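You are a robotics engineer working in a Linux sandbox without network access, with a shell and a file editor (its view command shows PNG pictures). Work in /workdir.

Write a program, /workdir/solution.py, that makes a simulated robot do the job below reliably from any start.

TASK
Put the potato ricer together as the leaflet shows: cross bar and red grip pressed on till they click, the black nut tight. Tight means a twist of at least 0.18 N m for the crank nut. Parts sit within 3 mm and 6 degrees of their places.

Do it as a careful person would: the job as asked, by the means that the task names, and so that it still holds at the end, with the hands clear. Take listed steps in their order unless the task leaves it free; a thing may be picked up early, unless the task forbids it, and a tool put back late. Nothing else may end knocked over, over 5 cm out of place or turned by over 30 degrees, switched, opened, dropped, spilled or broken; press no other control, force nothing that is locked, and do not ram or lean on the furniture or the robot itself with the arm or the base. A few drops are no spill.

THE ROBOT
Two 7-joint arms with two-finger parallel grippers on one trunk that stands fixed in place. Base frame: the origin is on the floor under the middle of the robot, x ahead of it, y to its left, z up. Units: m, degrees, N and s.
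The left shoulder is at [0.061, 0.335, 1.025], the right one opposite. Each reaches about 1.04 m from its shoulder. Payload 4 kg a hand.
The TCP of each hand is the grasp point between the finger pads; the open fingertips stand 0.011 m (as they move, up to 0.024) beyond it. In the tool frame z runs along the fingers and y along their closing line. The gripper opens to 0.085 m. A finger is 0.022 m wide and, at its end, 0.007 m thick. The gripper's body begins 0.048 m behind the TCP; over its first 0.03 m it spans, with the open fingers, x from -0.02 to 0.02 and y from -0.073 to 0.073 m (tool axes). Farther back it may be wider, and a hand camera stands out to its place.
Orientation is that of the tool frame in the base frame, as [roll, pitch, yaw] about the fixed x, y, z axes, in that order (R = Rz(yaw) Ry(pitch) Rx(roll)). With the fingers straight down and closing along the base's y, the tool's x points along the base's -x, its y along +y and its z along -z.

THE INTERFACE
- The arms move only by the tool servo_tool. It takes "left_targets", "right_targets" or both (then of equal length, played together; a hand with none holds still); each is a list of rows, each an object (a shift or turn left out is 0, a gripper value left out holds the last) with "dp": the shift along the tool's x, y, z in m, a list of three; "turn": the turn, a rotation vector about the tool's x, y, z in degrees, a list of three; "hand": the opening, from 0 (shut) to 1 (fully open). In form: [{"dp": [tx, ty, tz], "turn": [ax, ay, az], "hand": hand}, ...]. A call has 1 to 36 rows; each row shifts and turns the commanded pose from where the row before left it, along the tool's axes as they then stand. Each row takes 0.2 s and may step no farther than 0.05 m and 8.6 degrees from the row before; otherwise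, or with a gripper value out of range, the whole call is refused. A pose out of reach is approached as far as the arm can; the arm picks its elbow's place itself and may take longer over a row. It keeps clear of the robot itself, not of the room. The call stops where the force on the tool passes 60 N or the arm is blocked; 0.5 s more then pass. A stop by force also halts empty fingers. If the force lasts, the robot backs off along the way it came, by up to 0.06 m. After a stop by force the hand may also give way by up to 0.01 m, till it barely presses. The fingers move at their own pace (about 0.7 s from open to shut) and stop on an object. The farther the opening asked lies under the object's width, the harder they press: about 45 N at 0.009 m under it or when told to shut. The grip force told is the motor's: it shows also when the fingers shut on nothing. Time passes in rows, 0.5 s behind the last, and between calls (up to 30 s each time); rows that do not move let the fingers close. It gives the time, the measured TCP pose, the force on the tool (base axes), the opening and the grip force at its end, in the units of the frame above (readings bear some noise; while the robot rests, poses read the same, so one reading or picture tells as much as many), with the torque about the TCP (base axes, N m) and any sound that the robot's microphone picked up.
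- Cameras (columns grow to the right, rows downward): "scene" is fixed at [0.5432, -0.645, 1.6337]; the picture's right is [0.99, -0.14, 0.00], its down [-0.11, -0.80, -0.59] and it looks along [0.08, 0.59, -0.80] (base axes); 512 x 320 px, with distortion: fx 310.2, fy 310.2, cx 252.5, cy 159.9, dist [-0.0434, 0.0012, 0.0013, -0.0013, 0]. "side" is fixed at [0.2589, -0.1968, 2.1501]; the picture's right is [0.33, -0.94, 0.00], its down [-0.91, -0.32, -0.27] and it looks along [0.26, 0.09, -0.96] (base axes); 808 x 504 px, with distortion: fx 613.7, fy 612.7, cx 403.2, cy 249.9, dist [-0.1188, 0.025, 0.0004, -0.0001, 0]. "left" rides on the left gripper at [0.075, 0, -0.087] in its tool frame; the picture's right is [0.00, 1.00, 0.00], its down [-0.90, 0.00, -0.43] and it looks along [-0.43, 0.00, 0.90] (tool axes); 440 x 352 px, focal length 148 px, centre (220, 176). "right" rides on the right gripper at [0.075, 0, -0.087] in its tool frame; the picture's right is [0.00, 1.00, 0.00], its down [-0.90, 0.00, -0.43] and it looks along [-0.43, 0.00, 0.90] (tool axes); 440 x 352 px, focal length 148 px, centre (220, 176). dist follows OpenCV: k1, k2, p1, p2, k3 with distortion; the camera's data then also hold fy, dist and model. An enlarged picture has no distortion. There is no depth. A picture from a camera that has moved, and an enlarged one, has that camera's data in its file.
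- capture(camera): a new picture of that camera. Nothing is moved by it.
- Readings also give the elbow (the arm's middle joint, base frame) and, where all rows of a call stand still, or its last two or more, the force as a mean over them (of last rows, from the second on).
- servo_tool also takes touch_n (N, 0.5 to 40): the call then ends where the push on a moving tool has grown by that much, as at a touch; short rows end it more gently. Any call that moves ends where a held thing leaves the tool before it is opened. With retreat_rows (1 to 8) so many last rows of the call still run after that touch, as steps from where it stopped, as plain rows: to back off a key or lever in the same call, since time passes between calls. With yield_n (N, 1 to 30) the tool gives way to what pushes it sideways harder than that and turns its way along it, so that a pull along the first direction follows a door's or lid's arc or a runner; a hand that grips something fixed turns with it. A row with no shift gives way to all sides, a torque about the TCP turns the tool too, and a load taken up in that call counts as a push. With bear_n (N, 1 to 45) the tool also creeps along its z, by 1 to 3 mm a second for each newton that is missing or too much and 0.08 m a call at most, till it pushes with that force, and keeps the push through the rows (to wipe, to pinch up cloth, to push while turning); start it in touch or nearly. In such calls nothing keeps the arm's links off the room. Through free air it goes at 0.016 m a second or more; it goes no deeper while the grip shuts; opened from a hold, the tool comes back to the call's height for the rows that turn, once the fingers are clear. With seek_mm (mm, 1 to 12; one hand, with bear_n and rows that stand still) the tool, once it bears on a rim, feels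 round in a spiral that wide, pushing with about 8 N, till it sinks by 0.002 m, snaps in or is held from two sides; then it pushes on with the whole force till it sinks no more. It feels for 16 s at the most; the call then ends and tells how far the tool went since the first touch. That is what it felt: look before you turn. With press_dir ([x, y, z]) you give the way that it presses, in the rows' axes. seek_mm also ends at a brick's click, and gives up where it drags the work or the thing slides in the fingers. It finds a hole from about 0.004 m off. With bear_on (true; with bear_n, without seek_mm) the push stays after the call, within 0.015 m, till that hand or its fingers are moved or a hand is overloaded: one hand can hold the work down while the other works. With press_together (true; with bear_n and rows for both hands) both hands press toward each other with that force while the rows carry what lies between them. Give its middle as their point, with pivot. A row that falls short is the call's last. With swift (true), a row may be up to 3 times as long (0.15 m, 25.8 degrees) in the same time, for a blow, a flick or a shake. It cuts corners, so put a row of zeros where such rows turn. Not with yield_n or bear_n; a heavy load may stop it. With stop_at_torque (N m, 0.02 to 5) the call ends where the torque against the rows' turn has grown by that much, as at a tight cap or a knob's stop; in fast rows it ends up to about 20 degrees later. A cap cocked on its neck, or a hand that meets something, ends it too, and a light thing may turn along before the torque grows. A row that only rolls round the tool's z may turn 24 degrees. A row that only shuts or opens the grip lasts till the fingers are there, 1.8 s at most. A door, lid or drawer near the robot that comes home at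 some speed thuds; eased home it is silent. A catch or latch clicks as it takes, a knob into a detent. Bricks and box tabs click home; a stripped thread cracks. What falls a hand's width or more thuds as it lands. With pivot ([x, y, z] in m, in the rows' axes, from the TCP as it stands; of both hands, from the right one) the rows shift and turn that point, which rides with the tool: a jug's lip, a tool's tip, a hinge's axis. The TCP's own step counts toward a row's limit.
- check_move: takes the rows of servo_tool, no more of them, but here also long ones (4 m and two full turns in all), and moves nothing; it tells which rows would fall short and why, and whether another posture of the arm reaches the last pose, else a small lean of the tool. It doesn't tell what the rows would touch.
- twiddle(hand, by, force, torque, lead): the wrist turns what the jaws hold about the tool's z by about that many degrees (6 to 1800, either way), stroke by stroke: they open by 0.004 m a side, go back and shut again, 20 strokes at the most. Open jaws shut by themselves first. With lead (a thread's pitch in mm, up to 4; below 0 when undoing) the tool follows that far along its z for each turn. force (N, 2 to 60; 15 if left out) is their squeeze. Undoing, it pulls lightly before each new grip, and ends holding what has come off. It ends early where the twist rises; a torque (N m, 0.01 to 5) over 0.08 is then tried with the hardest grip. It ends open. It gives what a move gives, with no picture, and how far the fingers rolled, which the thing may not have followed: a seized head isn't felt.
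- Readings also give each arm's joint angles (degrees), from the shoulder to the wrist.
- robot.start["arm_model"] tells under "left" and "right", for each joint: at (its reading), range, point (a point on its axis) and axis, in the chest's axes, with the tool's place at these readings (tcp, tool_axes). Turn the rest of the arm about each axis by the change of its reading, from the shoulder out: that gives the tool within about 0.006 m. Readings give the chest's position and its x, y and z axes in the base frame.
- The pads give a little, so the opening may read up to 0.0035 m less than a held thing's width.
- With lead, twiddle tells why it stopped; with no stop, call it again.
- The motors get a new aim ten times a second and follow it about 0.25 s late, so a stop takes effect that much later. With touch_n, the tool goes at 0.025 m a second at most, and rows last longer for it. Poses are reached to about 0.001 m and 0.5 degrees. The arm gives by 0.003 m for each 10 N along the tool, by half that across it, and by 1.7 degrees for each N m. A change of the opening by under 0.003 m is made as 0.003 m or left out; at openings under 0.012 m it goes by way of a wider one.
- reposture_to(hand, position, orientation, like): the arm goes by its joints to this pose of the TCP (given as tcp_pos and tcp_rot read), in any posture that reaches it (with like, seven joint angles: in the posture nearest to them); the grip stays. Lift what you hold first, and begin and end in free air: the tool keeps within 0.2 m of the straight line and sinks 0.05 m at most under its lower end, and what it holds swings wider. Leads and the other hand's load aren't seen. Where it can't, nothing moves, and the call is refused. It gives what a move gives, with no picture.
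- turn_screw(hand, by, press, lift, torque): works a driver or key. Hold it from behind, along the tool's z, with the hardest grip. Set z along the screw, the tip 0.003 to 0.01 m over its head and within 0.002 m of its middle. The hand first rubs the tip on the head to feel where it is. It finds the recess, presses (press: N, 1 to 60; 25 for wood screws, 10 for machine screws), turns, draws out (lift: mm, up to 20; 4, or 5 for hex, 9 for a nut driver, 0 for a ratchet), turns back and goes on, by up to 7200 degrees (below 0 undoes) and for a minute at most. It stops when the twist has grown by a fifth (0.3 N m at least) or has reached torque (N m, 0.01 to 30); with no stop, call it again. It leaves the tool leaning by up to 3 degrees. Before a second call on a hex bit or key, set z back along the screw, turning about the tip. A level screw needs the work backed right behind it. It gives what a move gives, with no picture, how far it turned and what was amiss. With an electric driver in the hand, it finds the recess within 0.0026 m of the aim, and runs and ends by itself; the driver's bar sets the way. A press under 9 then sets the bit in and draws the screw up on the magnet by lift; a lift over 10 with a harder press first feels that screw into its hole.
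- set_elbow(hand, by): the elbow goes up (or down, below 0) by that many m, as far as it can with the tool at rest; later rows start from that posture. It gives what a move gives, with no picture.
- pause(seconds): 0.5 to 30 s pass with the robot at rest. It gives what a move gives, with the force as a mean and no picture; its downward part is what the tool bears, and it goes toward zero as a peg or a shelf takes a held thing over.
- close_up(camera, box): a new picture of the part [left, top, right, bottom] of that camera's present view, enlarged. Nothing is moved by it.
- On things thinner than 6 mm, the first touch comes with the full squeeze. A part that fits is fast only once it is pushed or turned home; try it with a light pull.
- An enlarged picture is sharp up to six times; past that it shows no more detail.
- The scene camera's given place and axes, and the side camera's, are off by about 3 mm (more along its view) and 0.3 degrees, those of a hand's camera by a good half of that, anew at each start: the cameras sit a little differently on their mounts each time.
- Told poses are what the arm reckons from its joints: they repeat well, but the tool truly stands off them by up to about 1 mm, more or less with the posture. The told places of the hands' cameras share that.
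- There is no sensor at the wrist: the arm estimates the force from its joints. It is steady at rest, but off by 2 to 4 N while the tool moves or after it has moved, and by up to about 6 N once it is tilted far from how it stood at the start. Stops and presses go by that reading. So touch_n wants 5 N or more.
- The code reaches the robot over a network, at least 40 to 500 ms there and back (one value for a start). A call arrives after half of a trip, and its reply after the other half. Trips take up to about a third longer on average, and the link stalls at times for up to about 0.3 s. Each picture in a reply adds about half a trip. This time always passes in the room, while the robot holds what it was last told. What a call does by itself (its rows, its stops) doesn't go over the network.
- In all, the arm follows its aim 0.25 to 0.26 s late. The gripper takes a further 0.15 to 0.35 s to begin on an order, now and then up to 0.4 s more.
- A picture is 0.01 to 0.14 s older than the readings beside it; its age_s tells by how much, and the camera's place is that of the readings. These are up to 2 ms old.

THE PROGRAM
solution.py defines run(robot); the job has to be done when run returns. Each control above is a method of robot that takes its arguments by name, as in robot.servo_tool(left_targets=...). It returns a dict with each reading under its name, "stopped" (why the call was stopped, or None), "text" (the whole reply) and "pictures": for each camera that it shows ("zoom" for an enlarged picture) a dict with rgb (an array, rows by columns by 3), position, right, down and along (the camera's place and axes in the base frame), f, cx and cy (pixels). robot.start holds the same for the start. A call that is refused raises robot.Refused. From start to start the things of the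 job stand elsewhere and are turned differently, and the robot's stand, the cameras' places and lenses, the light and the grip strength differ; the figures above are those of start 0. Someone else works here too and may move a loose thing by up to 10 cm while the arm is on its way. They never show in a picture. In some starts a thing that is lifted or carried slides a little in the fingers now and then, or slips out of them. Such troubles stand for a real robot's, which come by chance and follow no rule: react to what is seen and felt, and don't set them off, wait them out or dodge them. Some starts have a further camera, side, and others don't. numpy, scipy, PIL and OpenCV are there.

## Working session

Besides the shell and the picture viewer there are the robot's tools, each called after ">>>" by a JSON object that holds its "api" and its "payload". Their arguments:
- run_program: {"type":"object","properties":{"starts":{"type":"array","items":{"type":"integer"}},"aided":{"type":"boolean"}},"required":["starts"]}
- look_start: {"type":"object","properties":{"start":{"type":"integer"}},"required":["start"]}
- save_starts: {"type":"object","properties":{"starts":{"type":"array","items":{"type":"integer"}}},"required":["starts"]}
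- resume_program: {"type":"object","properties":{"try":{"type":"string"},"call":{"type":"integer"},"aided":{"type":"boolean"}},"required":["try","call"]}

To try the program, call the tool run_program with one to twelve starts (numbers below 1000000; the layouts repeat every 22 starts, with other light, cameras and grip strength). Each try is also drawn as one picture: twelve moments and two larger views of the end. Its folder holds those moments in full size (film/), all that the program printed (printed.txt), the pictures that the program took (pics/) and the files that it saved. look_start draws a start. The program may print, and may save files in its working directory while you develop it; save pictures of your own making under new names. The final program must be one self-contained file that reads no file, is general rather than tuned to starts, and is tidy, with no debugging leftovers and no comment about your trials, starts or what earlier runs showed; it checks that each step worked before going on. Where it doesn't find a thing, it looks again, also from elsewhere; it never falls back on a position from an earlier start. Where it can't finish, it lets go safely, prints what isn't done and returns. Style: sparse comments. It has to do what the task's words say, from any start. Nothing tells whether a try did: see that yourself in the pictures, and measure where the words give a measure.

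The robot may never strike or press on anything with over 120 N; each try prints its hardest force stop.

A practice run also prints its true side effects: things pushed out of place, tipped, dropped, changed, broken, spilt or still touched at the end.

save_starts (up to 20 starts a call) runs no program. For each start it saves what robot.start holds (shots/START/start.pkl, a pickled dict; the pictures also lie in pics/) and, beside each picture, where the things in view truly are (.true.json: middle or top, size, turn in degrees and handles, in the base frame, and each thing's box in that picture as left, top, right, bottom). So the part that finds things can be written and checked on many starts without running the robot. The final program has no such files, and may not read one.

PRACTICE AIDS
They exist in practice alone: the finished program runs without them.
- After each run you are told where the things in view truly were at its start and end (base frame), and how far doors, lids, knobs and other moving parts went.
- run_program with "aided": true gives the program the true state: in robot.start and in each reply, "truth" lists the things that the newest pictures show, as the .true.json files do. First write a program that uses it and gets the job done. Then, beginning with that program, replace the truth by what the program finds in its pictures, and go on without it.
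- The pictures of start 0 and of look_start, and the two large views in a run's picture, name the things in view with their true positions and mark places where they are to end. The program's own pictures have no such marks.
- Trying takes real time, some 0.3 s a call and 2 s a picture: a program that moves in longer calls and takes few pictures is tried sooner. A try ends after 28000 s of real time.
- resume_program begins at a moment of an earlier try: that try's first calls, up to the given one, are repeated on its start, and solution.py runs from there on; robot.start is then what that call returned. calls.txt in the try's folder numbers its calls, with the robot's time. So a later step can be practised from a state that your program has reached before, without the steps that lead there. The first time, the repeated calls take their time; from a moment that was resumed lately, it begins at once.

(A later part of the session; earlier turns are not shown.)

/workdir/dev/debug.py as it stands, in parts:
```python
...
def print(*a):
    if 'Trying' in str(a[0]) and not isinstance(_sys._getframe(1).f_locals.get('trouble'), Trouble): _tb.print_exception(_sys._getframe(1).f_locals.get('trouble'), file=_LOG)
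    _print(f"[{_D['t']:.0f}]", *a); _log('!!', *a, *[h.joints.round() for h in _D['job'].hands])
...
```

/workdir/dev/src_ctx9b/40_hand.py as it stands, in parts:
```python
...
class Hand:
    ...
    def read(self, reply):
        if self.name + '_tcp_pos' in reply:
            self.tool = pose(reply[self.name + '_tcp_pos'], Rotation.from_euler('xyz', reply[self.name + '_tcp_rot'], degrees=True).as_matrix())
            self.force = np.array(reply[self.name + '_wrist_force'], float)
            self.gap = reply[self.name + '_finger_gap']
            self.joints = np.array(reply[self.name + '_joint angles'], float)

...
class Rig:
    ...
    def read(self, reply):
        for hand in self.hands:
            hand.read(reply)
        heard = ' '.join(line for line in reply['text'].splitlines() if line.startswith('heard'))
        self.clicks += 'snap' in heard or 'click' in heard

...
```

```bash
cd /workdir; sed -n '/STEP 4/,/STEP 5/p' runs/064_start250/log.txt | cut -c1-190 | grep -v "ident\|truth"
```

```text
[276|196] STEP 4 crank
[280|201] survey 4 {'bowl': ([0.725, -0.087], -10, 0), 'crank': ([0.754, 0.259], 100, 0), 'grip': ([0.854, 0.107], -40, 83), 'nut': ([0.671, -0.391], -1, 0)}
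[280|202] plan crank left cost 2.0 FINAL [0.754 0.263 0.768] [-80.  30.   0.] -> [ 0.724 -0.085  0.859] [-15.  30.   0.] slide [0. 0.]
[288|206]   inspect crank 0.45 seen 0.66 err [0.1 0.3 0. ] yaw 0.4 tilt 0.0/0 z [0.74, 0.768]
[297|212]   held crank 0.44 gain 0.05 gap 0.0221 d [-2.3  0.2  3.2] rot -0.9 | nominal err [ 0.6  0.4 -0. ] yaw 0.4 tilt 0.0/0 z [0.74, 0.768]
[304|216]   bowl moved 0.6 score 0.57 err [-1.5 -1.6] yaw 0.2 tilt 0.0/0 z [0.74, 0.844]
[304|217]   sight paddle 0.28 seen 1.00 d [-0.8  0.2] err [-1.  -1.5  0.5] yaw 1.7 tilt 0.0/0 z [0.773, 0.882]
[304|218]   held crank 0.45 gain 0.08 gap 0.0221 d [-4.9  0.4  8.5] rot -1.8 | nominal err [-0.6 -0.7 -0.7] yaw -0.5 tilt 0.1/1 z [0.894, 0.922]
[304|219]   held crank 0.44 gain 0.01 gap 0.0221 d [-3.5  0.2  4.9] rot -1.8 | nominal err [-0.2 -1.  -6.7] yaw -0.5 tilt 0.8/1 z [0.894, 0.922]
[310|223]    aligned [-0.08  0.73 -0.37] 0.62deg
[312|224]    feel False f [-2.4 -2.4  1. ] h -6.6
[312|225]   held crank 0.32 gain 0.01 gap 0.0221 d [ 0.1 -0.2 -2.4] rot -4.5 | nominal err [ 0.1 -0.4 -6.4] yaw -0.1 tilt 0.4/1 z [0.858, 0.888]
[315|228]   bowl moved 0.8 score 0.56 err [-2.1 -1. ] yaw 0.2 tilt 0.0/0 z [0.74, 0.844]
[315|229]   sight paddle 0.28 seen 1.00 d [-0.4  0.2] err [-0.7 -0.6  0.5] yaw -0.1 tilt 0.0/0 z [0.773, 0.882]
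[315|230]   held crank 0.45 gain 0.01 gap 0.0221 d [-3.9  0.2  5. ] rot -1.1 | nominal err [ 0.2 -0.2 -6.2] yaw -0.1 tilt 0.4/1 z [0.9, 0.93]
[320|233]    aligned [ 0.32 -0.05  0.33] 0.37deg
[322|234]    feel False f [-2.2 -1.7 -1.3] h -6.3
[322|235]   held crank 0.37 gain 0.04 gap 0.0221 d [-3.6  0.2  6.7] rot 0.7 | nominal err [-0.5 -0.8 -6.3] yaw 0.0 tilt 0.4/1 z [0.858, 0.888]
[325|238]   bowl moved 0.6 score 0.58 err [-1.9 -1.6] yaw 0.2 tilt 0.0/0 z [0.74, 0.844]
[325|239]   sight paddle 0.28 seen 1.00 d [-0.4  0.1] err [-0.7 -1.   0.5] yaw 0.3 tilt 0.0/0 z [0.773, 0.882]
[325|240]   held crank 0.44 gain 0.01 gap 0.0221 d [-3.5  0.1  4.8] rot -1.6 | nominal err [-0.6 -1.  -5.9] yaw 0.0 tilt 0.4/1 z [0.9, 0.93]
[330|244]    aligned [ 0.17  0.23 -0.37] 0.43deg
[333|245]    feel False f [-1.9 -1.7 -0.2] h -7.1
[333|246]   held crank 0.34 gain 0.01 gap 0.0221 d [-2.5  0.2  2.6] rot -1.4 | nominal err [-0.5 -0.4 -6.1] yaw -0.5 tilt 0.4/1 z [0.857, 0.887]
[335|247] !! Trying again: the crank arm does not go on. [ 53.  55.  43.  58. -35.  47.  -0.] [ -6.   4.  -3. 100.  -1.  54.   4.]
[335|248]   held crank 0.39 gain 0.02 gap 0.0221 d [-3.1  0.2  4.5] rot -1.9 | nominal err [-0.1  0.3 -6.4] yaw -0.5 tilt 0.4/1 z [0.899, 0.929]
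[339|250]   held crank 0.46 gain 0.04 gap 0.0221 d [-1.2  0.2 -0.2] rot -0.9 | nominal err [-0.2 -0.  -6.4] yaw -0.3 tilt 0.4/1 z [0.766, 0.795]
[342|252]    feel True f [-2.9 -1.4  1.1] h -125.9
[348|259] survey 4 {'bowl': ([0.724, -0.086], -10, 0), 'crank': ([0.693, 0.088], 164, 0), 'grip': ([0.853, 0.107], -44, 83), 'nut': ([0.67, -0.392], 0, 0)}
[348|260] plan crank left cost 1.1 FINAL [0.689 0.09  0.768] [-16.  30.   0.] -> [ 0.724 -0.086  0.859] [-17.  30.   0.] slide [0. 0.]
[354|264]   inspect crank 0.42 seen 0.66 err [-1.2 -0.9 -0. ] yaw -0.3 tilt 0.0/0 z [0.74, 0.768]
[364|271]   held crank 0.38 gain 0.06 gap 0.0221 d [-1.3  0.   3.3] rot -1.7 | nominal err [-1.3 -1.1 -0. ] yaw 0.7 tilt 0.0/0 z [0.74, 0.768]
[366|272]    * stopped in row 1 (left hand): the held thing left the tool; the commanded pose is now the measured one
[368|273] !! Trying again: the crank arm slipped out of the left hand. [ 35.  50.  20.  92. -44.  15.  30.] [ -6.   4.  -3. 100.  -1.  54.   4.]
[371|278] survey 4 {'bowl': ([0.724, -0.086], -10, 0), 'crank': ([0.697, 0.086], 163, 0), 'grip': ([0.853, 0.107], -40, 83), 'nut': ([0.671, -0.392], 0, 0)}
[371|280] plan crank left cost 1.1 FINAL [0.693 0.087 0.768] [-17.  30.   0.] -> [ 0.724 -0.086  0.859] [-17.  30.   0.] slide [0. 0.]
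[380|285]   inspect crank 0.33 seen 0.76 err [ 1.4 -3.2 -7. ] yaw -1.4 tilt 168.7/0 z [0.74, 0.768]
[380|285] plan crank left cost 1.9 stage [0.652 0.099 0.777] [-17.  10.   0.] -> [0.6  0.1  1.02] [ 90. -59.   0.] slide [0. 0.]
[385|290]   inspect crank 0.45 seen 0.62 err [-1.2 -1.7 -0. ] yaw -0.2 tilt 0.0/0 z [0.74, 0.768]
[385|290] plan crank left cost 1.1 FINAL [0.692 0.088 0.768] [-16.  30.   0.] -> [ 0.724 -0.086  0.859] [-17.  30.   0.] slide [0. 0.]
[390|295]   inspect crank 0.43 seen 0.67 err [-1.3 -1.4 -0. ] yaw -0.1 tilt 0.0/0 z [0.74, 0.768]
[400|300]   held crank 0.40 gain 0.07 gap 0.0221 d [-1.7  0.2  2.9] rot -0.9 | nominal err [-1.2 -0.  -0. ] yaw 0.9 tilt 0.0/0 z [0.74, 0.768]
[404|303]   bowl moved 1.1 score 0.61 err [-1.2 -2.4] yaw 0.1 tilt 0.0/0 z [0.74, 0.844]
[404|304]   sight paddle 0.31 seen 1.00 d [-0.3  0.2] err [-0.3 -1.8  0.5] yaw -0.1 tilt 0.0/0 z [0.773, 0.882]
[404|305]   held crank 0.43 gain 0.11 gap 0.0221 d [-5.3  0.2  9.4] rot -1.7 | nominal err [-1.  -1.   0.4] yaw 1.0 tilt 0.3/0 z [0.894, 0.922]
[404|306]   held crank 0.45 gain 0.00 gap 0.0221 d [-2.6  0.2  4. ] rot -1.4 | nominal err [-0.7 -1.  -7. ] yaw 1.0 tilt 0.5/0 z [0.894, 0.922]
[410|310]    aligned [-1.21 -0.1   0.15] 0.33deg
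[413|311]    feel False f [-1.6 -1.6  0. ] h -7.6
[413|312]   held crank 0.31 gain -0.02 gap 0.0221 d [-1.4  0.1 -0.3] rot -3.0 | nominal err [-0.8 -1.1 -7.4] yaw 1.0 tilt 0.3/1 z [0.858, 0.888]
[416|315]   bowl moved 1.4 score 0.56 err [-1.9 -1.2] yaw 0.1 tilt 0.0/0 z [0.74, 0.844]
[416|316]   sight paddle 0.28 seen 1.00 d [-0.  -0.1] err [-0.5 -1.6  0.5] yaw 0.4 tilt 0.0/0 z [0.773, 0.882]
[416|317]   held crank 0.46 gain 0.01 gap 0.0221 d [-2.6  0.2  3.9] rot -1.7 | nominal err [-1.3 -0.5 -6.6] yaw 1.0 tilt 0.2/1 z [0.9, 0.93]
[421|321]    aligned [0.24 0.79 0.25] 0.45deg
[424|322]    feel False f [-0.8 -0.6 -0.8] h -6.4
[424|323]   held crank 0.34 gain -0.00 gap 0.0221 d [-1.4  0.2  2.3] rot -0.0 | nominal err [-0.8 -0.9 -6.5] yaw 0.5 tilt 0.2/1 z [0.859, 0.888]
[426|326]   bowl moved 0.7 score 0.55 err [-2.3 -0.6] yaw 0.1 tilt 0.0/0 z [0.74, 0.844]
[426|327]   sight paddle 0.29 seen 1.00 d [-0.2  0.1] err [-0.7 -0.6  0.5] yaw 1.5 tilt 0.0/0 z [0.773, 0.882]
[426|328]   held crank 0.44 gain 0.01 gap 0.0221 d [-3.   0.1  4.2] rot -1.4 | nominal err [-1.1 -0.5 -7.1] yaw 0.5 tilt 0.3/1 z [0.901, 0.931]
[431|331]    aligned [ 0.23  0.38 -0.05] 0.37deg
[434|332]    feel False f [-3.2  0.   1.6] h -6.4
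[434|333]   held crank 0.32 gain 0.01 gap 0.0221 d [-2.9  0.3  4.9] rot 2.0 | nominal err [-0.7 -0.9 -7.3] yaw 0.5 tilt 0.4/1 z [0.859, 0.889]
[436|334] !! Trying again: the crank arm does not go on. [ 54.  56.  46.  57. -36.  49.  -1.] [ -6.   4.  -3. 100.  -1.  54.   4.]
[436|335]   held crank 0.41 gain 0.01 gap 0.0221 d [-2.5  0.1  4.1] rot -1.2 | nominal err [ 0.2  0.4 -6.9] yaw 0.5 tilt 0.4/1 z [0.9, 0.93]
[440|337]   held crank 0.43 gain 0.09 gap 0.0221 d [-0.7  0.4 -1. ] rot -1.8 | nominal err [ 0.4 -0.2 -6.1] yaw 1.2 tilt 0.2/1 z [0.766, 0.796]
[440|338]   held crank 0.49 gain 0.05 gap 0.0221 d [-0.6  0.4  0.7] rot 0.2 | nominal err [-0.7 -0.1 -2.3] yaw 1.2 tilt 1.0/1 z [0.766, 0.796]
[444|340]    feel True f [-3.9 -0.3  1.2] h -123.5
[450|348] survey 4 {'bowl': ([0.723, -0.085], -10, 0), 'crank': ([0.694, 0.087], 162, 0), 'grip': ([0.854, 0.107], -40, 83), 'nut': ([0.67, -0.392], 0, 0)}
[450|350] plan crank left cost 1.1 FINAL [0.69  0.089 0.768] [-18.  30.   0.] -> [ 0.724 -0.086  0.859] [-16.  30.   0.] slide [0. 0.]
[460|355]   inspect crank 0.42 seen 0.67 err [-0.8 -0.9 -0. ] yaw 0.4 tilt 0.0/0 z [0.74, 0.768]
[473|363]   held crank 0.40 gain 0.08 gap 0.0221 d [-2.   0.1  3.2] rot -1.9 | nominal err [-0.7 -0.8  0. ] yaw 0.4 tilt 0.0/0 z [0.74, 0.768]
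[478|366]   bowl moved 0.6 score 0.51 err [-2.4 -1.2] yaw 0.0 tilt 0.0/0 z [0.74, 0.844]
[478|367]   sight paddle 0.30 seen 1.00 d [-0.2  0.1] err [-0.6 -1.1  0.5] yaw 2.5 tilt 0.0/0 z [0.773, 0.882]
[478|368]   held crank 0.41 gain 0.08 gap 0.0221 d [-4.7  0.3  7.6] rot -2.0 | nominal err [ 0.3 -0.7  1.4] yaw 0.3 tilt 0.3/4 z [0.889, 0.923]
[478|369]   held crank 0.46 gain 0.06 gap 0.0221 d [-2.2  0.2 -0.1] rot -4.2 | nominal err [ 0.1 -0.9 -3.8] yaw 0.3 tilt 0.3/4 z [0.888, 0.923]
[478|370]   held crank 0.41 gain -0.01 gap 0.0221 d [-1.6  0.1  2.3] rot -1.8 | nominal err [-1.6 -0.5 -1. ] yaw 0.3 tilt 2.2/4 z [0.888, 0.923]
[482|372]    aligned [ 0.28 -0.29 -0.1 ] 0.35deg
[484|373]    feel True f [-2.  -2.2  0.5] h 19.0
[492|374]    * the left tool went since the first touch: [-0.0014, 0.0022, -0.0231] | stopped in row 4 (left hand): it sank and bears again, or is held from two sides; the commanded pose is 
[492|374]    bear seek {} f [-2.3 -1.4  2.4] h -4.2
[492|375]   held crank 0.31 gain 0.07 gap 0.0221 d [-1.2 -0.4  3.5] rot -1.5 | nominal err [-1.6 -0.2 -1.5] yaw 0.4 tilt 1.2/5 z [0.852, 0.888]
[492|376]   held crank 0.31 gain 0.00 gap 0.0221 d [-1.  -0.1  1.2] rot -2.1 | nominal err [-0.5 -0.  -1.3] yaw 0.4 tilt 1.5/5 z [0.852, 0.888]
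[495|377]    bear 8 {} f [-2.  -0.9  7.1] h -3.7
[499|381] STEP 5 nut
```

```bash
cd /workdir; cat > dev/e15.py <<'E'
import glob,re,sys
import numpy as np
num=r'(-?\d+\.?\d*)'
for d in sorted(glob.glob('/workdir/runs/0[3-9]*_start*')):
    if int(d.split('/')[-1][:3]) not in (37,46,51,56,57,60,61,63,64): continue
    try: L=open(d+'/log.txt').read().splitlines()
    except OSError: continue
    prev=None; first=True; plan=''
    for i,l in enumerate(L):
        if '] plan' in l: first=True; plan=re.findall(r'\[ *-?\d+\. +(-?\d+)\. +-?\d+\.\]',l)
        m=re.search(r'held (\w+) ([\d.]+) gain ([-\d.]+) gap \S+ d \[(.*?)\] rot (\S+) \| nominal err \[(.*?)\] yaw \S+ tilt (\S+)/(\S+)',l)
        if not m: continue
        n,sc,g,dd,rot,e,t0,t1=m.groups(); e=np.array(e.split(),float); g=float(g)
        if not first and (g>=.06 or (prev and prev[0]>=.06) or (abs(e[2])>3 and not (prev and abs(prev[1])>3))):
            print(d.split('/')[-1][:3]+'_'+d.split('start')[-1],l.split(']')[0][1:],n,plan,sc,'gain',g,'d',dd,'rot',rot,'err',e,'tilt',t0,t1)
        prev=(g if not first else 0,e[2]); first=False
E
python dev/e15.py | sed 's/  */ /g' | cut -c1-130
```

```text
037_24 253|173 crank ['20', '20'] 0.34 gain 0.09 d -4.8 0.4 10.1 rot 5.2 err [-1. 0.7 -0.3] tilt 0.3 0
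037_28 71|34 disc ['10', '10'] 0.50 gain 0.21 d -0.9 -0.4 -0.5 rot 0.8 err [-0.8 -0.4 -3.4] tilt 0.3 0
037_28 184|103 spring ['20', '20'] 0.34 gain 0.06 d -2.2 -0.3 1.6 rot -4.2 err [-1.2 -1.4 -1.1] tilt 0.1 0
037_40 153|98 spring ['20', '20'] 0.36 gain 0.07 d -0.2 -0.3 0.2 rot -1.5 err [-0.8 -0.7 -1.4] tilt 0.6 1
037_40 165|104 spring ['20', '20'] 0.35 gain 0.02 d -2.2 -0.3 1.9 rot -3.9 err [ 0.6 -0. -0.4] tilt 0.6 2
037_40 746|429 grip ['20', '20'] 0.52 gain 0.38 d -0.2 0.4 -1.8 rot 1.0 err [ 0.8 -0.3 -2.2] tilt 0.1 1
037_40 756|435 grip ['20', '20'] 0.54 gain 0.0 d -0.4 0.2 0.2 rot -0.2 err [ 0.3 -0. 0. ] tilt 0.4 0
037_55 99|66 paddle ['20', '20'] 0.30 gain 0.17 d -0.3 -0.2 5.3 rot 1.5 err [-4.4 0.1 11.4] tilt 0.5 1
037_55 192|128 spring ['30', '30'] 0.47 gain 0.06 d -0.8 -0.3 0.8 rot 0.0 err [-0.6 1. -0.5] tilt 0.3 0
037_55 204|134 spring ['30', '30'] 0.42 gain 0.02 d -2.5 -0.5 3.1 rot -1.5 err [-0.2 1. -0.4] tilt 0.1 1
046_48 64|57 paddle ['10', '10'] 0.43 gain 0.08 d -2.2 -0.1 0.1 rot 2.4 err [ 0.2 -0.1 0.1] tilt 0.2 0
046_48 72|63 paddle ['10', '10'] 0.40 gain -0.01 d -0.1 0.1 1.6 rot -0.9 err [-0.9 -0.6 0.6] tilt 0.2 2
046_64 53|36 disc ['10', '10'] 0.48 gain 0.18 d -0.9 -0.4 -0.2 rot -0.6 err [-0.1 -0.4 -2.2] tilt 0.3 0
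046_64 554|414 grip ['-20', '63'] 0.62 gain 0.12 d 1.3 -0.6 -2.1 rot -4.2 err [ 1.8 0.5 -4.1] tilt 0.5 5
046_64 573|432 grip ['-0', '-0'] 0.54 gain 0.37 d 0.7 0.3 -2.4 rot -0.1 err [-1.4 -0.2 -2.2] tilt 0.2 1
046_64 580|438 grip ['-0', '-0'] 0.51 gain 0.01 d 0.5 -0.1 0.1 rot 0.5 err [-0.5 -0.9 0.3] tilt 0.1 0
051_200 586|411 grip ['10', '10'] 0.44 gain 0.29 d 1.3 0.4 -1.3 rot -15.2 err [ 0.5 -2.1 -1.8] tilt 0.3 28
051_200 606|418 grip ['10', '10'] 0.50 gain 0.29 d -0.1 0.1 1.4 rot -0.8 err [ 2.2 -4.4 0.2] tilt 0.8 19
051_202 347|268 crank ['10', '10'] 0.39 gain 0.06 d -2.8 0.2 3. rot -0.9 err [-0.2 -0.2 -0.3] tilt 0.4 0
056_204 118|95 spring ['20', '20'] 0.33 gain 0.09 d -5.2 -0.4 4.8 rot -11.9 err [-0.2 0.6 -2.8] tilt 0.3 0
056_204 118|96 spring ['20', '20'] 0.41 gain 0.1 d -4.4 -0.6 -0.4 rot -4.2 err [-2.5 -0.6 -6.5] tilt 8.9 0
056_204 118|97 spring ['20', '20'] 0.37 gain 0.04 d -3.1 -0.1 3.3 rot -3.5 err [-5.8 -2. -5. ] tilt 10.4 0
056_205 200|169 bar ['-0', '-0'] 0.51 gain 0.29 d -1.7 0.3 6.9 rot -0.1 err [-0.7 -0.6 5.9] tilt 0.1 0
056_205 200|170 bar ['-0', '-0'] 0.52 gain 0.01 d -1.8 0. 1.8 rot 1.5 err [-1. -0.5 0.5] tilt 1.4 0
056_205 289|249 nut ['30', '30'] 0.37 gain 0.25 d -2.1 -0.4 -1.8 rot 2.2 err [ 1.2 1.6 -1.9] tilt 0.2 4
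056_205 289|250 nut ['30', '30'] 0.38 gain 0.0 d -1. -0.4 0.2 rot -0.2 err [-0.3 0.6 -0.3] tilt 3.3 4
056_206 129|101 spring ['20', '20'] 0.37 gain 0.06 d -1.1 -0.3 3.4 rot 1.4 err [-1.1 -0.3 -1.6] tilt 0.4 0
056_206 213|175 crank ['30', '30'] 0.34 gain 0.06 d -4.6 -0.1 6.1 rot 2.7 err [-1.2 -0.1 0.1] tilt 0.5 1
056_207 65|33 disc ['10', '10'] 0.40 gain 0.11 d -0.4 0.3 0. rot -0.8 err [ 0.1 0.1 -2.4] tilt 0.4 0
056_207 65|34 disc ['10', '10'] 0.40 gain -0.0 d -0.9 -0.2 1.3 rot -1.0 err [ 0.2 -0.5 -0.8] tilt 0.5 0
057_208 66|37 disc ['10', '10'] 0.41 gain 0.12 d -0.9 -0.5 -0.1 rot -2.4 err [ 0.4 0.3 -1.3] tilt 0.4 0
057_208 66|38 disc ['10', '10'] 0.41 gain 0.0 d -0.8 -0.3 1.7 rot -0.8 err [0.1 0.7 0.6] tilt 1.7 0
057_208 182|123 spring ['20', '20'] 0.38 gain 0.06 d -1.5 -0.4 1. rot -0.7 err [ 0.5 0.1 -1.8] tilt 0.2 0
057_208 182|124 spring ['20', '20'] 0.39 gain -0.0 d -2.2 -0.2 1.5 rot -1.8 err [ 0.9 0.5 -0.7] tilt 1.2 0
057_209 109|88 spring ['20', '20'] 0.38 gain 0.09 d -0.1 -0.3 -0.1 rot -0.7 err [-0.4 0.1 -1.1] tilt 0.2 0
057_209 109|89 spring ['20', '20'] 0.40 gain 0.01 d -1.6 -0.2 2.7 rot -4.3 err [-0.3 0.3 0.3] tilt 3.6 0
057_210 56|34 disc ['10', '10'] 0.50 gain 0.22 d -1.2 -0.5 -0.7 rot -0.4 err [-0.1 0.5 -1.3] tilt 0.1 0
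057_210 56|35 disc ['10', '10'] 0.50 gain -0.0 d -0.9 -0.4 1.3 rot -0.7 err [-0.7 0.4 -0.5] tilt 0.2 0
057_210 131|96 spring ['20', '20'] 0.37 gain 0.08 d -1.4 -0.4 1.8 rot -1.6 err [-0.3 0.6 -1.7] tilt 0.1 0
057_210 131|97 spring ['20', '20'] 0.36 gain 0.0 d -1.2 -0. 1.4 rot -4.3 err [-0.5 0.9 -2.2] tilt 2.8 0
057_210 161|105 spring ['20', '20'] 0.34 gain 0.09 d -1.1 -0.2 1.5 rot 0.1 err [ 0.3 0.9 -2.8] tilt 1.1 0
057_210 161|106 spring ['20', '20'] 0.36 gain 0.05 d -3.3 0.4 4.1 rot -4.1 err [ 0.2 1.1 -2.8] tilt 5.4 0
057_211 34|30 disc ['20', '20'] 0.42 gain 0.09 d -1.4 0.1 1.1 rot -1.4 err [ 1. 0.5 -0.7] tilt 0.1 0
057_211 34|31 disc ['20', '20'] 0.44 gain 0.01 d -1. -0.1 1.6 rot -0.8 err [ 0.5 0.3 -0.4] tilt 1.0 0
060_212 66|39 disc ['10', '10'] 0.49 gain 0.23 d -1.1 0.4 -0.8 rot -1.6 err [ 0.4 -0.4 -2.7] tilt 0.1 0
060_212 66|40 disc ['10', '10'] 0.51 gain 0.0 d -0.7 0.1 1.4 rot -0.8 err [-0.4 -0.5 0.4] tilt 0.6 0
060_212 142|99 spring ['20', '20'] 0.37 gain 0.08 d -0.9 -0.1 2.5 rot -2.3 err [-0.7 0.2 -0.7] tilt 0.3 0
060_212 142|100 spring ['20', '20'] 0.38 gain 0.01 d -0.5 -0.1 0.8 rot -3.6 err [-0.5 0.2 -1.8] tilt 1.9 0
060_212 153|106 spring ['20', '20'] 0.42 gain 0.13 d -1.4 -0.1 0.2 rot -4.8 err [-1.3 0.7 -2.2] tilt 0.1 1
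060_212 153|107 spring ['20', '20'] 0.40 gain 0.0 d -0.5 -0.1 1.3 rot -3.7 err [-2.3 0.2 -1.3] tilt 0.8 2
060_213 27|24 disc ['10', '10'] 0.47 gain 0.09 d -0.6 -0.5 2.6 rot -0.1 err [-1.1 -0.4 2.1] tilt 0.1 0
060_213 27|25 disc ['10', '10'] 0.47 gain -0.01 d -0.6 -0.2 0.9 rot -1.0 err [-1. 0. 0.5] tilt 0.7 0
060_213 92|80 paddle ['10', '10'] 0.41 gain 0.1 d -0.9 -0.5 2.1 rot -1.1 err [ 0.7 -0.3 5.5] tilt 0.4 1
060_213 92|81 paddle ['10', '10'] 0.45 gain 0.03 d -1. -0.3 -2. rot 0.4 err [ 0.5 -0.3 1.4] tilt 0.5 1
060_213 541|415 grip ['10', '10'] 0.51 gain 0.33 d -0.3 0.3 -1.8 rot 0.1 err [-0.5 1.2 -3.2] tilt 0.1 1
060_213 541|416 grip ['10', '10'] 0.51 gain 0.0 d 0. 0.2 0.3 rot -0.4 err [-1.3 1.6 -1.3] tilt 0.2 1
060_214 71|55 paddle ['10', '10'] 0.39 gain 0.1 d -0. -0.3 -1.3 rot 0.7 err [-0.2 0.8 0.7] tilt 0.2 0
060_214 71|56 paddle ['10', '10'] 0.39 gain 0.0 d 0.8 -0.2 -1.8 rot 0.2 err [-0.8 0.7 0.3] tilt 0.1 0
060_214 320|247 crank ['10', '10'] 0.29 gain 0.06 d -2.5 0.2 6.8 rot -4.7 err [0.1 0.2 1.9] tilt 0.2 4
060_214 320|248 crank ['10', '10'] 0.30 gain 0.01 d -1.5 -0.1 2.2 rot 0.1 err [-0.4 0.1 -3.7] tilt 5.7 4
061_216 57|34 disc ['10', '10'] 0.51 gain 0.09 d -1. -0.1 -0.3 rot -0.9 err [-0.2 0.2 -1.3] tilt 0.4 0
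061_216 57|35 disc ['10', '10'] 0.51 gain -0.0 d -1. -0.2 1.2 rot -0.9 err [-0.5 0.4 0.2] tilt 0.3 0
061_217 67|34 disc ['10', '10'] 0.45 gain 0.16 d -1.5 0.7 -1.1 rot -1.1 err [ 0.4 -0.1 -2.4] tilt 0.9 0
061_217 67|35 disc ['10', '10'] 0.46 gain 0.01 d -1.1 0.4 1.4 rot -0.3 err [-0.6 -0.1 -0.1] tilt 1.2 0
061_217 160|97 spring ['20', '20'] 0.38 gain 0.08 d -0.3 -0.2 0.7 rot -0.4 err [-0.7 -0.6 -0.5] tilt 0.2 1
061_217 160|98 spring ['20', '20'] 0.37 gain -0.0 d -1.2 -0.4 1.1 rot -2.1 err [ 0.1 -0.4 0.6] tilt 1.6 1
061_217 281|179 bar ['20', '20'] 0.50 gain 0.13 d -0.8 0.6 2.2 rot 0.4 err [0.2 1.4 1. ] tilt 0.0 0
061_217 284|184 bar ['20', '20'] 0.51 gain 0.0 d -0.9 0.7 2.7 rot 1.3 err [-0.1 1.1 0.9] tilt 0.0 0
061_218 66|60 paddle ['10', '10'] 0.42 gain 0.34 d -1.3 0.2 24. rot -0.3 err [-3.4 -0.2 26. ] tilt 0.2 0
061_218 66|61 paddle ['10', '10'] 0.43 gain 0.0 d 1.2 0.2 -1.3 rot -0.8 err [-1.2 -0.5 0.7] tilt 0.4 0
061_219 40|28 disc ['-0', '-0'] 0.43 gain 0.07 d -0.5 -0. 0.6 rot -2.5 err [-0.6 0.1 -1.4] tilt 1.9 0
061_219 40|29 disc ['-0', '-0'] 0.44 gain 0.0 d -0.1 -0.1 1.8 rot -1.4 err [-0.9 -1. -0.3] tilt 0.4 0
061_219 209|181 crank ['20', '20'] 0.34 gain 0.06 d -4.1 -0.1 4.8 rot 2.5 err [-0.5 -1.4 0.7] tilt 0.2 0
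061_219 239|208 nut ['10', '10'] 0.34 gain 0.24 d -1.1 -0.1 0.1 rot 0.9 err [-0.3 -0. -1.8] tilt 0.2 2
061_219 239|209 nut ['10', '10'] 0.34 gain 0.0 d -0.7 -0.1 2.2 rot -0.2 err [-0.9 -0.3 0.2] tilt 1.1 2
061_219 529|402 grip ['-0', '-0'] 0.42 gain 0.31 d -1.2 0.1 -2.9 rot -1.6 err [ 0.3 0.4 -4. ] tilt 0.0 1
061_219 529|403 grip ['-0', '-0'] 0.42 gain -0.0 d -0.5 -0. 0.5 rot 0.1 err [-0.2 -0. -0.6] tilt 1.6 1
063_225 43|31 disc ['-0', '-0'] 0.44 gain 0.09 d -0.7 -0. -0.2 rot 0.1 err [-1.2 -0.6 -1.4] tilt 0.9 0
063_225 43|32 disc ['-0', '-0'] 0.45 gain 0.0 d -0.4 0. 1. rot 0.1 err [-1.5 -1.7 -1.1] tilt 0.4 0
063_225 121|99 spring ['10', '10'] 0.36 gain 0.08 d -1.3 -0.2 0.8 rot -1.2 err [-0.4 -0.5 -1.4] tilt 0.5 0
063_225 121|100 spring ['10', '10'] 0.34 gain 0.0 d -1.8 0.1 1.9 rot -6.1 err [-1. -0.6 -0.7] tilt 3.0 0
063_228 95|76 paddle ['10', '10'] 0.41 gain 0.13 d 0.4 -0.1 -2.1 rot -0.1 err [-1.6 0.3 0.1] tilt 0.0 1
063_228 95|77 paddle ['10', '10'] 0.41 gain 0.01 d 0.3 -0.2 -1.6 rot -0.5 err [-1.6 0.3 0.6] tilt 0.5 1
063_228 144|116 spring ['20', '20'] 0.38 gain 0.07 d -2.3 -0. 4.9 rot 2.0 err [-2. -0.1 -1.6] tilt 0.2 0
063_228 144|117 spring ['20', '20'] 0.39 gain 0.01 d -1.2 -0. 2.6 rot -1.2 err [-2.3 -0.2 -4.5] tilt 3.2 0
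063_231 129|88 spring ['20', '20'] 0.40 gain 0.07 d -0.4 -0.2 0.4 rot -0.3 err [-0.5 -0.3 -2.1] tilt 0.1 0
063_231 129|89 spring ['20', '20'] 0.44 gain 0.04 d -2.7 -0.2 3.8 rot -4.1 err [ 0.3 0.2 -1.1] tilt 2.1 0
063_231 160|97 spring ['20', '20'] 0.36 gain 0.09 d -4. -0.3 1.9 rot -4.2 err [ 0.7 0.4 -1.1] tilt 0.8 0
063_231 160|98 spring ['20', '20'] 0.35 gain -0.02 d -1. -0.2 -0.2 rot -3.9 err [-1.1 -0.4 -2.7] tilt 1.1 0
063_239 69|38 disc ['10', '10'] 0.44 gain 0.23 d -1.3 0.1 -0.7 rot -1.7 err [-0.3 -1.4 -1.7] tilt 0.5 0
063_239 69|39 disc ['10', '10'] 0.44 gain 0.01 d -0.9 -0. 1.7 rot -0.4 err [-1.1 -1.2 0.6] tilt 1.6 0
064_220 68|56 paddle ['10', '10'] 0.46 gain 0.34 d -3.4 -0.2 25.8 rot -0.1 err [-0.6 -1.6 25.2] tilt 0.4 0
064_220 68|57 paddle ['10', '10'] 0.46 gain -0.0 d -0.5 -0. 0.9 rot -0.1 err [ 0.2 -0.4 0.4] tilt 0.4 0
064_220 213|179 bar ['20', '20'] 0.50 gain 0.26 d -2. -0.4 5.8 rot -1.8 err [ 0.5 -0.8 6. ] tilt 0.2 1
064_220 213|180 bar ['20', '20'] 0.50 gain 0.01 d -0.3 -0.2 1.1 rot 1.2 err [ 0.4 -0.7 0.1] tilt 1.8 1
064_220 555|415 grip ['40', '-43'] 0.23 gain 0.16 d -1.5 -0. -1.6 rot -1.1 err [-0. 2.5 -3. ] tilt 0.2 5
064_220 555|416 grip ['40', '-43'] 0.31 gain 0.07 d 0.1 0.3 -0.8 rot 0.7 err [-0.2 1. -0.9] tilt 2.9 5
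064_220 555|417 grip ['40', '-43'] 0.31 gain -0.0 d -0.2 -0.3 -0. rot 1.6 err [-0.5 -0.2 -0.5] tilt 3.9 5
064_220 583|441 grip ['10', '10'] 0.43 gain 0.29 d 0.2 0. -2.4 rot -1.4 err [-0.1 0.2 -3.1] tilt 0.2 0
064_220 583|442 grip ['10', '10'] 0.41 gain -0.0 d 0.4 0.1 -0. rot 0.1 err [-0.6 0.6 -0.9] tilt 1.5 0
064_222 577|374 grip ['-0', '-0'] 0.22 gain 0.14 d -0.7 0.1 -1.9 rot -1.7 err [ 1.6 -1.8 1.8] tilt 83.0 85
064_222 577|375 grip ['-0', '-0'] 0.22 gain 0.0 d -0. 0. 0.1 rot 0.4 err [ 1. -1.5 3.7] tilt 84.5 85
064_233 234|167 crank ['10', '10'] 0.40 gain 0.07 d -2.7 0.6 5.1 rot 3.1 err [-0.5 0.6 -0. ] tilt 0.2 0
064_233 234|168 crank ['10', '10'] 0.43 gain 0.0 d -1.5 0.1 2.4 rot 0.7 err [-1.5 0.4 -3.1] tilt 2.1 0
064_250 109|70 disc ['10', '10'] 0.43 gain 0.11 d -0.2 -0.4 -1. rot -1.7 err [-1. 0.3 -1.8] tilt 0.4 0
064_250 109|71 disc ['10', '10'] 0.42 gain -0.02 d -0.6 -0.3 0.9 rot -0.1 err [-1.2 0.2 0.1] tilt 1.0 0
064_250 304|218 crank ['30', '30'] 0.45 gain 0.08 d -4.9 0.4 8.5 rot -1.8 err [-0.6 -0.7 -0.7] tilt 0.1 1
064_250 304|219 crank ['30', '30'] 0.44 gain 0.01 d -3.5 0.2 4.9 rot -1.8 err [-0.2 -1. -6.7] tilt 0.8 1
064_250 404|305 crank ['30', '30'] 0.43 gain 0.11 d -5.3 0.2 9.4 rot -1.7 err [-1. -1. 0.4] tilt 0.3 0
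064_250 404|306 crank ['30', '30'] 0.45 gain 0.0 d -2.6 0.2 4. rot -1.4 err [-0.7 -1. -7. ] tilt 0.5 0
064_250 440|337 crank ['30', '30'] 0.43 gain 0.09 d -0.7 0.4 -1. rot -1.8 err [ 0.4 -0.2 -6.1] tilt 0.2 1
064_250 440|338 crank ['30', '30'] 0.49 gain 0.05 d -0.6 0.4 0.7 rot 0.2 err [-0.7 -0.1 -2.3] tilt 1.0 1
064_250 478|368 crank ['30', '30'] 0.41 gain 0.08 d -4.7 0.3 7.6 rot -2.0 err [ 0.3 -0.7 1.4] tilt 0.3 4
064_250 478|369 crank ['30', '30'] 0.46 gain 0.06 d -2.2 0.2 -0.1 rot -4.2 err [ 0.1 -0.9 -3.8] tilt 0.3 4
064_250 478|370 crank ['30', '30'] 0.41 gain -0.01 d -1.6 0.1 2.3 rot -1.8 err [-1.6 -0.5 -1. ] tilt 2.2 4
064_250 492|375 crank ['30', '30'] 0.31 gain 0.07 d -1.2 -0.4 3.5 rot -1.5 err [-1.6 -0.2 -1.5] tilt 1.2 5
064_250 492|376 crank ['30', '30'] 0.31 gain 0.0 d -1. -0.1 1.2 rot -2.1 err [-0.5 -0. -1.3] tilt 1.5 5
064_250 898|619 grip ['-0', '-0'] 0.63 gain 0.24 d 0.6 0. 0.4 rot -0.3 err [-0.5 -0.9 1.5] tilt 82.9 83
064_250 898|620 grip ['-0', '-0'] 0.63 gain -0.0 d 1. 0.1 0.4 rot -2.6 err [-0.9 -0.9 1.4] tilt 80.6 83
```

```bash
cd /workdir; cat dev/src/30_fit.py; ls runs/064_start250/dbg*held_crank*.jpg | head -8; python dev/mont.py 3 440 $(ls runs/064_start250/dbg*held_crank*.jpg | head -6)
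```

```text
# ---------------------------------------------------------------- fitting models to pictures

DIRECTIONS = 12


class View:
    def __init__(self, picture, eye=None, blockers=()):
        self.rgb = np.asarray(picture['rgb'])
        self.eye = np.asarray(picture['position'] if eye is None else eye, float)
        self.axes = np.array([picture['right'], picture['down'], picture['along']], float)
        self.f, self.centre = picture['f'], np.array([picture['cx'], picture['cy']]) - 0.5
        self.size = np.array(self.rgb.shape[1::-1])
        self.blockers = list(blockers)
        self._edges = {}

    def project(self, points):
        local = (points - self.eye) @ self.axes.T
        return self.centre + self.f * local[..., :2] / np.maximum(local[..., 2:], 1e-3)

    def on_plane(self, pixels, z):
        pixels = np.asarray(pixels, float)
        ray = np.concatenate([(pixels - self.centre) / self.f, np.ones(pixels.shape[:-1] + (1,))], -1) @ self.axes
        return self.eye + ray * (z - self.eye[2]) / np.minimum(ray[..., 2:], -1e-3)

    def shows(self, points, others=()):
        pixels = self.project(points)
        seen = ((pixels > 3) & (pixels < self.size - 4)).all(-1)
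        for model, T in (*self.blockers, *others):
            seen[seen] = ~model.hides(T, points[seen], self.eye)
        return seen

    def edges(self, slack):
        """Edge strength for each direction, stacked; slack (pixels) widens the ridges."""
        if slack not in self._edges:
            self._edges[slack] = self._spread(slack) if slack else self._ridges()
        return self._edges[slack]

    def _ridges(self):
        r, g, b = cv2.split(cv2.GaussianBlur(np.log(self.rgb.astype(np.float32) + 30), (0, 0), 0.9))
        channels = cv2.merge([(r + g + b) / 3, (r + g) / 2 - b, 0.7 * (r - g)])
        gx, gy = (cv2.Scharr(channels, cv2.CV_32F, *d) / 32 for d in ((1, 0), (0, 1)))
        xx, xy, yy = (gx * gx).sum(2), (gx * gy).sum(2), (gy * gy).sum(2)
        strength = np.sqrt(xx + yy)
        scale = cv2.GaussianBlur(cv2.dilate(strength, np.ones((5, 5))), (0, 0), 1) + 2.5 * np.median(strength) + 0.004
        along = []
        for k in range(DIRECTIONS):
            c, s = (float(v) for v in unit(180 * k / DIRECTIONS)[:2])
            along.append(np.sqrt(np.maximum(c * c * xx + 2 * c * s * xy + s * s * yy, 0)))
        return np.vstack([np.maximum(along[k] - along[k - DIRECTIONS // 2], 0) / scale for k in range(DIRECTIONS)])

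    def _spread(self, slack):
        disk = cv2.getStructuringElement(cv2.MORPH_ELLIPSE, (2 * slack - 1,) * 2)
        return cv2.GaussianBlur(cv2.dilate(self.edges(0), disk), (0, 0), 0.6 * slack)

    def respond(self, points, tangents, slack):
        pixels = self.project(points)
        run = self.project(points + 1e-4 * tangents) - pixels
        k = np.round(np.arctan2(run[..., 0], -run[..., 1]) / np.pi * DIRECTIONS) % DIRECTIONS
        inside = ((pixels > 1) & (pixels < self.size - 2)).all(-1)
        u, v = pixels[..., 0].astype(np.float32), (pixels[..., 1] + k * self.size[1]).astype(np.float32)
        return cv2.remap(self.edges(slack), u, v, cv2.INTER_LINEAR) * inside


class Fit:
    """Searches the pose in which a model's edges lie best on the edges of one or more views.

    shifts and turns list the freedoms as (direction, range in m) and (axis, range in degrees).
    """

    def __init__(self, views, model, T, shifts, turns=(), others=(), pivot=None, stiffness=0.02):
        self.views, self.model, self.others, self.stiffness = views, model, others, stiffness
        self.start, self.pivot = T, apply(T, model.middle) if pivot is None else pivot
        self.moves = np.array([np.r_[np.multiply(d, r), 0, 0, 0] for d, r in shifts] +
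                              [np.r_[0, 0, 0, np.multiply(a, np.radians(r))] for a, r in turns])
        self.T, self.score, self.seen = T, 0.0, 0.0
        if self._sample(T):
            self._search()

    def _poses(self, values):
        move = values @ self.moves
        R = Rotation.from_rotvec(move[:, 3:]).as_matrix()
        return R @ self.start[:3, :3], self.pivot + move[:, :3] + R @ (self.start[:3, 3] - self.pivot)

    def _sample(self, T):
        self.samples, total = [], 0
        for view in self.views:
            points, tangents = self.model.outline(T, view.eye, 2.5 / view.f)
            seen = np.flatnonzero(view.shows(apply(T, points), self.others))
            total += len(points)
            if len(seen):
                self.samples.append((view, points[seen], tangents[seen]))
        count = sum(len(s[1]) for s in self.samples)
        self.seen = count / max(total, 1)
        return count >= 8

    def _rate(self, values, slack):
        R, p = self._poses(values)
        R, responses = R.transpose(0, 2, 1), []
        thin = 1 + sum(len(s[1]) for s in self.samples) // (120 if slack else 500)
        for view, points, tangents in self.samples:
            responses.append(view.respond(points[::thin] @ R + p[:, None], tangents[::thin] @ R, slack))
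        return np.hstack(responses).mean(1) - self.stiffness * (values ** 2).sum(1)

    def _pixels(self):
        """How far the edges travel over the range of each freedom."""
        R, p = self._poses(0.01 * np.eye(len(self.moves)))
        travel = [norm(v.project(pts @ R.transpose(0, 2, 1) + p[:, None]) - v.project(apply(self.start, pts)))
                  for v, pts, _ in self.samples]
        return np.maximum(100 * np.percentile(np.hstack(travel), 80, axis=1), 1.0)

    def _climb(self, value, step, slack, rounds):
        around = np.array(list(itertools.product((0, -1, 1), repeat=len(value))))
        for _ in range(rounds):
            values = np.clip(value + around * step, -1.2, 1.2)
            rates = self._rate(values, slack)
            value = values[rates.argmax()]
            if rates.argmax() == 0:
                break
        return value, rates.max()

    def _search(self):
        pixels = self._pixels()
        slack = next((s for s in (2, 4, 8) if np.prod(2 * np.ceil(pixels / (1.5 * s)) + 1) < 12000), 16)
        axes = [np.linspace(-1, 1, 2 * int(np.ceil(n / (1.5 * slack))) + 1) for n in pixels]
        grid = np.array(list(itertools.product(*axes)))
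        rates = np.concatenate([self._rate(part, slack) for part in np.array_split(grid, 1 + len(grid) // 2000)])
        tried = []
        for _ in range(min(len(grid), 3 + slack)):
            value = grid[rates.argmax()]
            rates[np.abs((grid - value) * pixels).max(1) < 2 * slack] = -9
            for s in (8, 4, 2):
                if s <= slack:
                    value, _ = self._climb(value, 0.6 * s / pixels, s, 4)
            tried.append(self._climb(value, 0.7 / pixels, 0, 6))
        value = max(tried, key=lambda t: t[1])[0]
        for step in (0.5, 0.2, 0.07):
            self.T = pose(*[x[0] for x in self._poses(value[None])][::-1])
            if not self._sample(self.T):
                return
            value, rate = self._climb(value, step / pixels, 0, 12)
        self.T = pose(*[x[0] for x in self._poses(value[None])][::-1])
        self.score = rate + self.stiffness * (value ** 2).sum()


def level(reach):
    return [((1, 0, 0), reach), ((0, 1, 0), reach)]

runs/064_start250/dbg_035_held_crank.jpg
runs/064_start250/dbg_037_held_crank.jpg
runs/064_start250/dbg_038_held_crank.jpg
runs/064_start250/dbg_039_held_crank.jpg
runs/064_start250/dbg_041_held_crank.jpg
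runs/064_start250/dbg_042_held_crank.jpg
runs/064_start250/dbg_044_held_crank.jpg
runs/064_start250/dbg_045_held_crank.jpg
```

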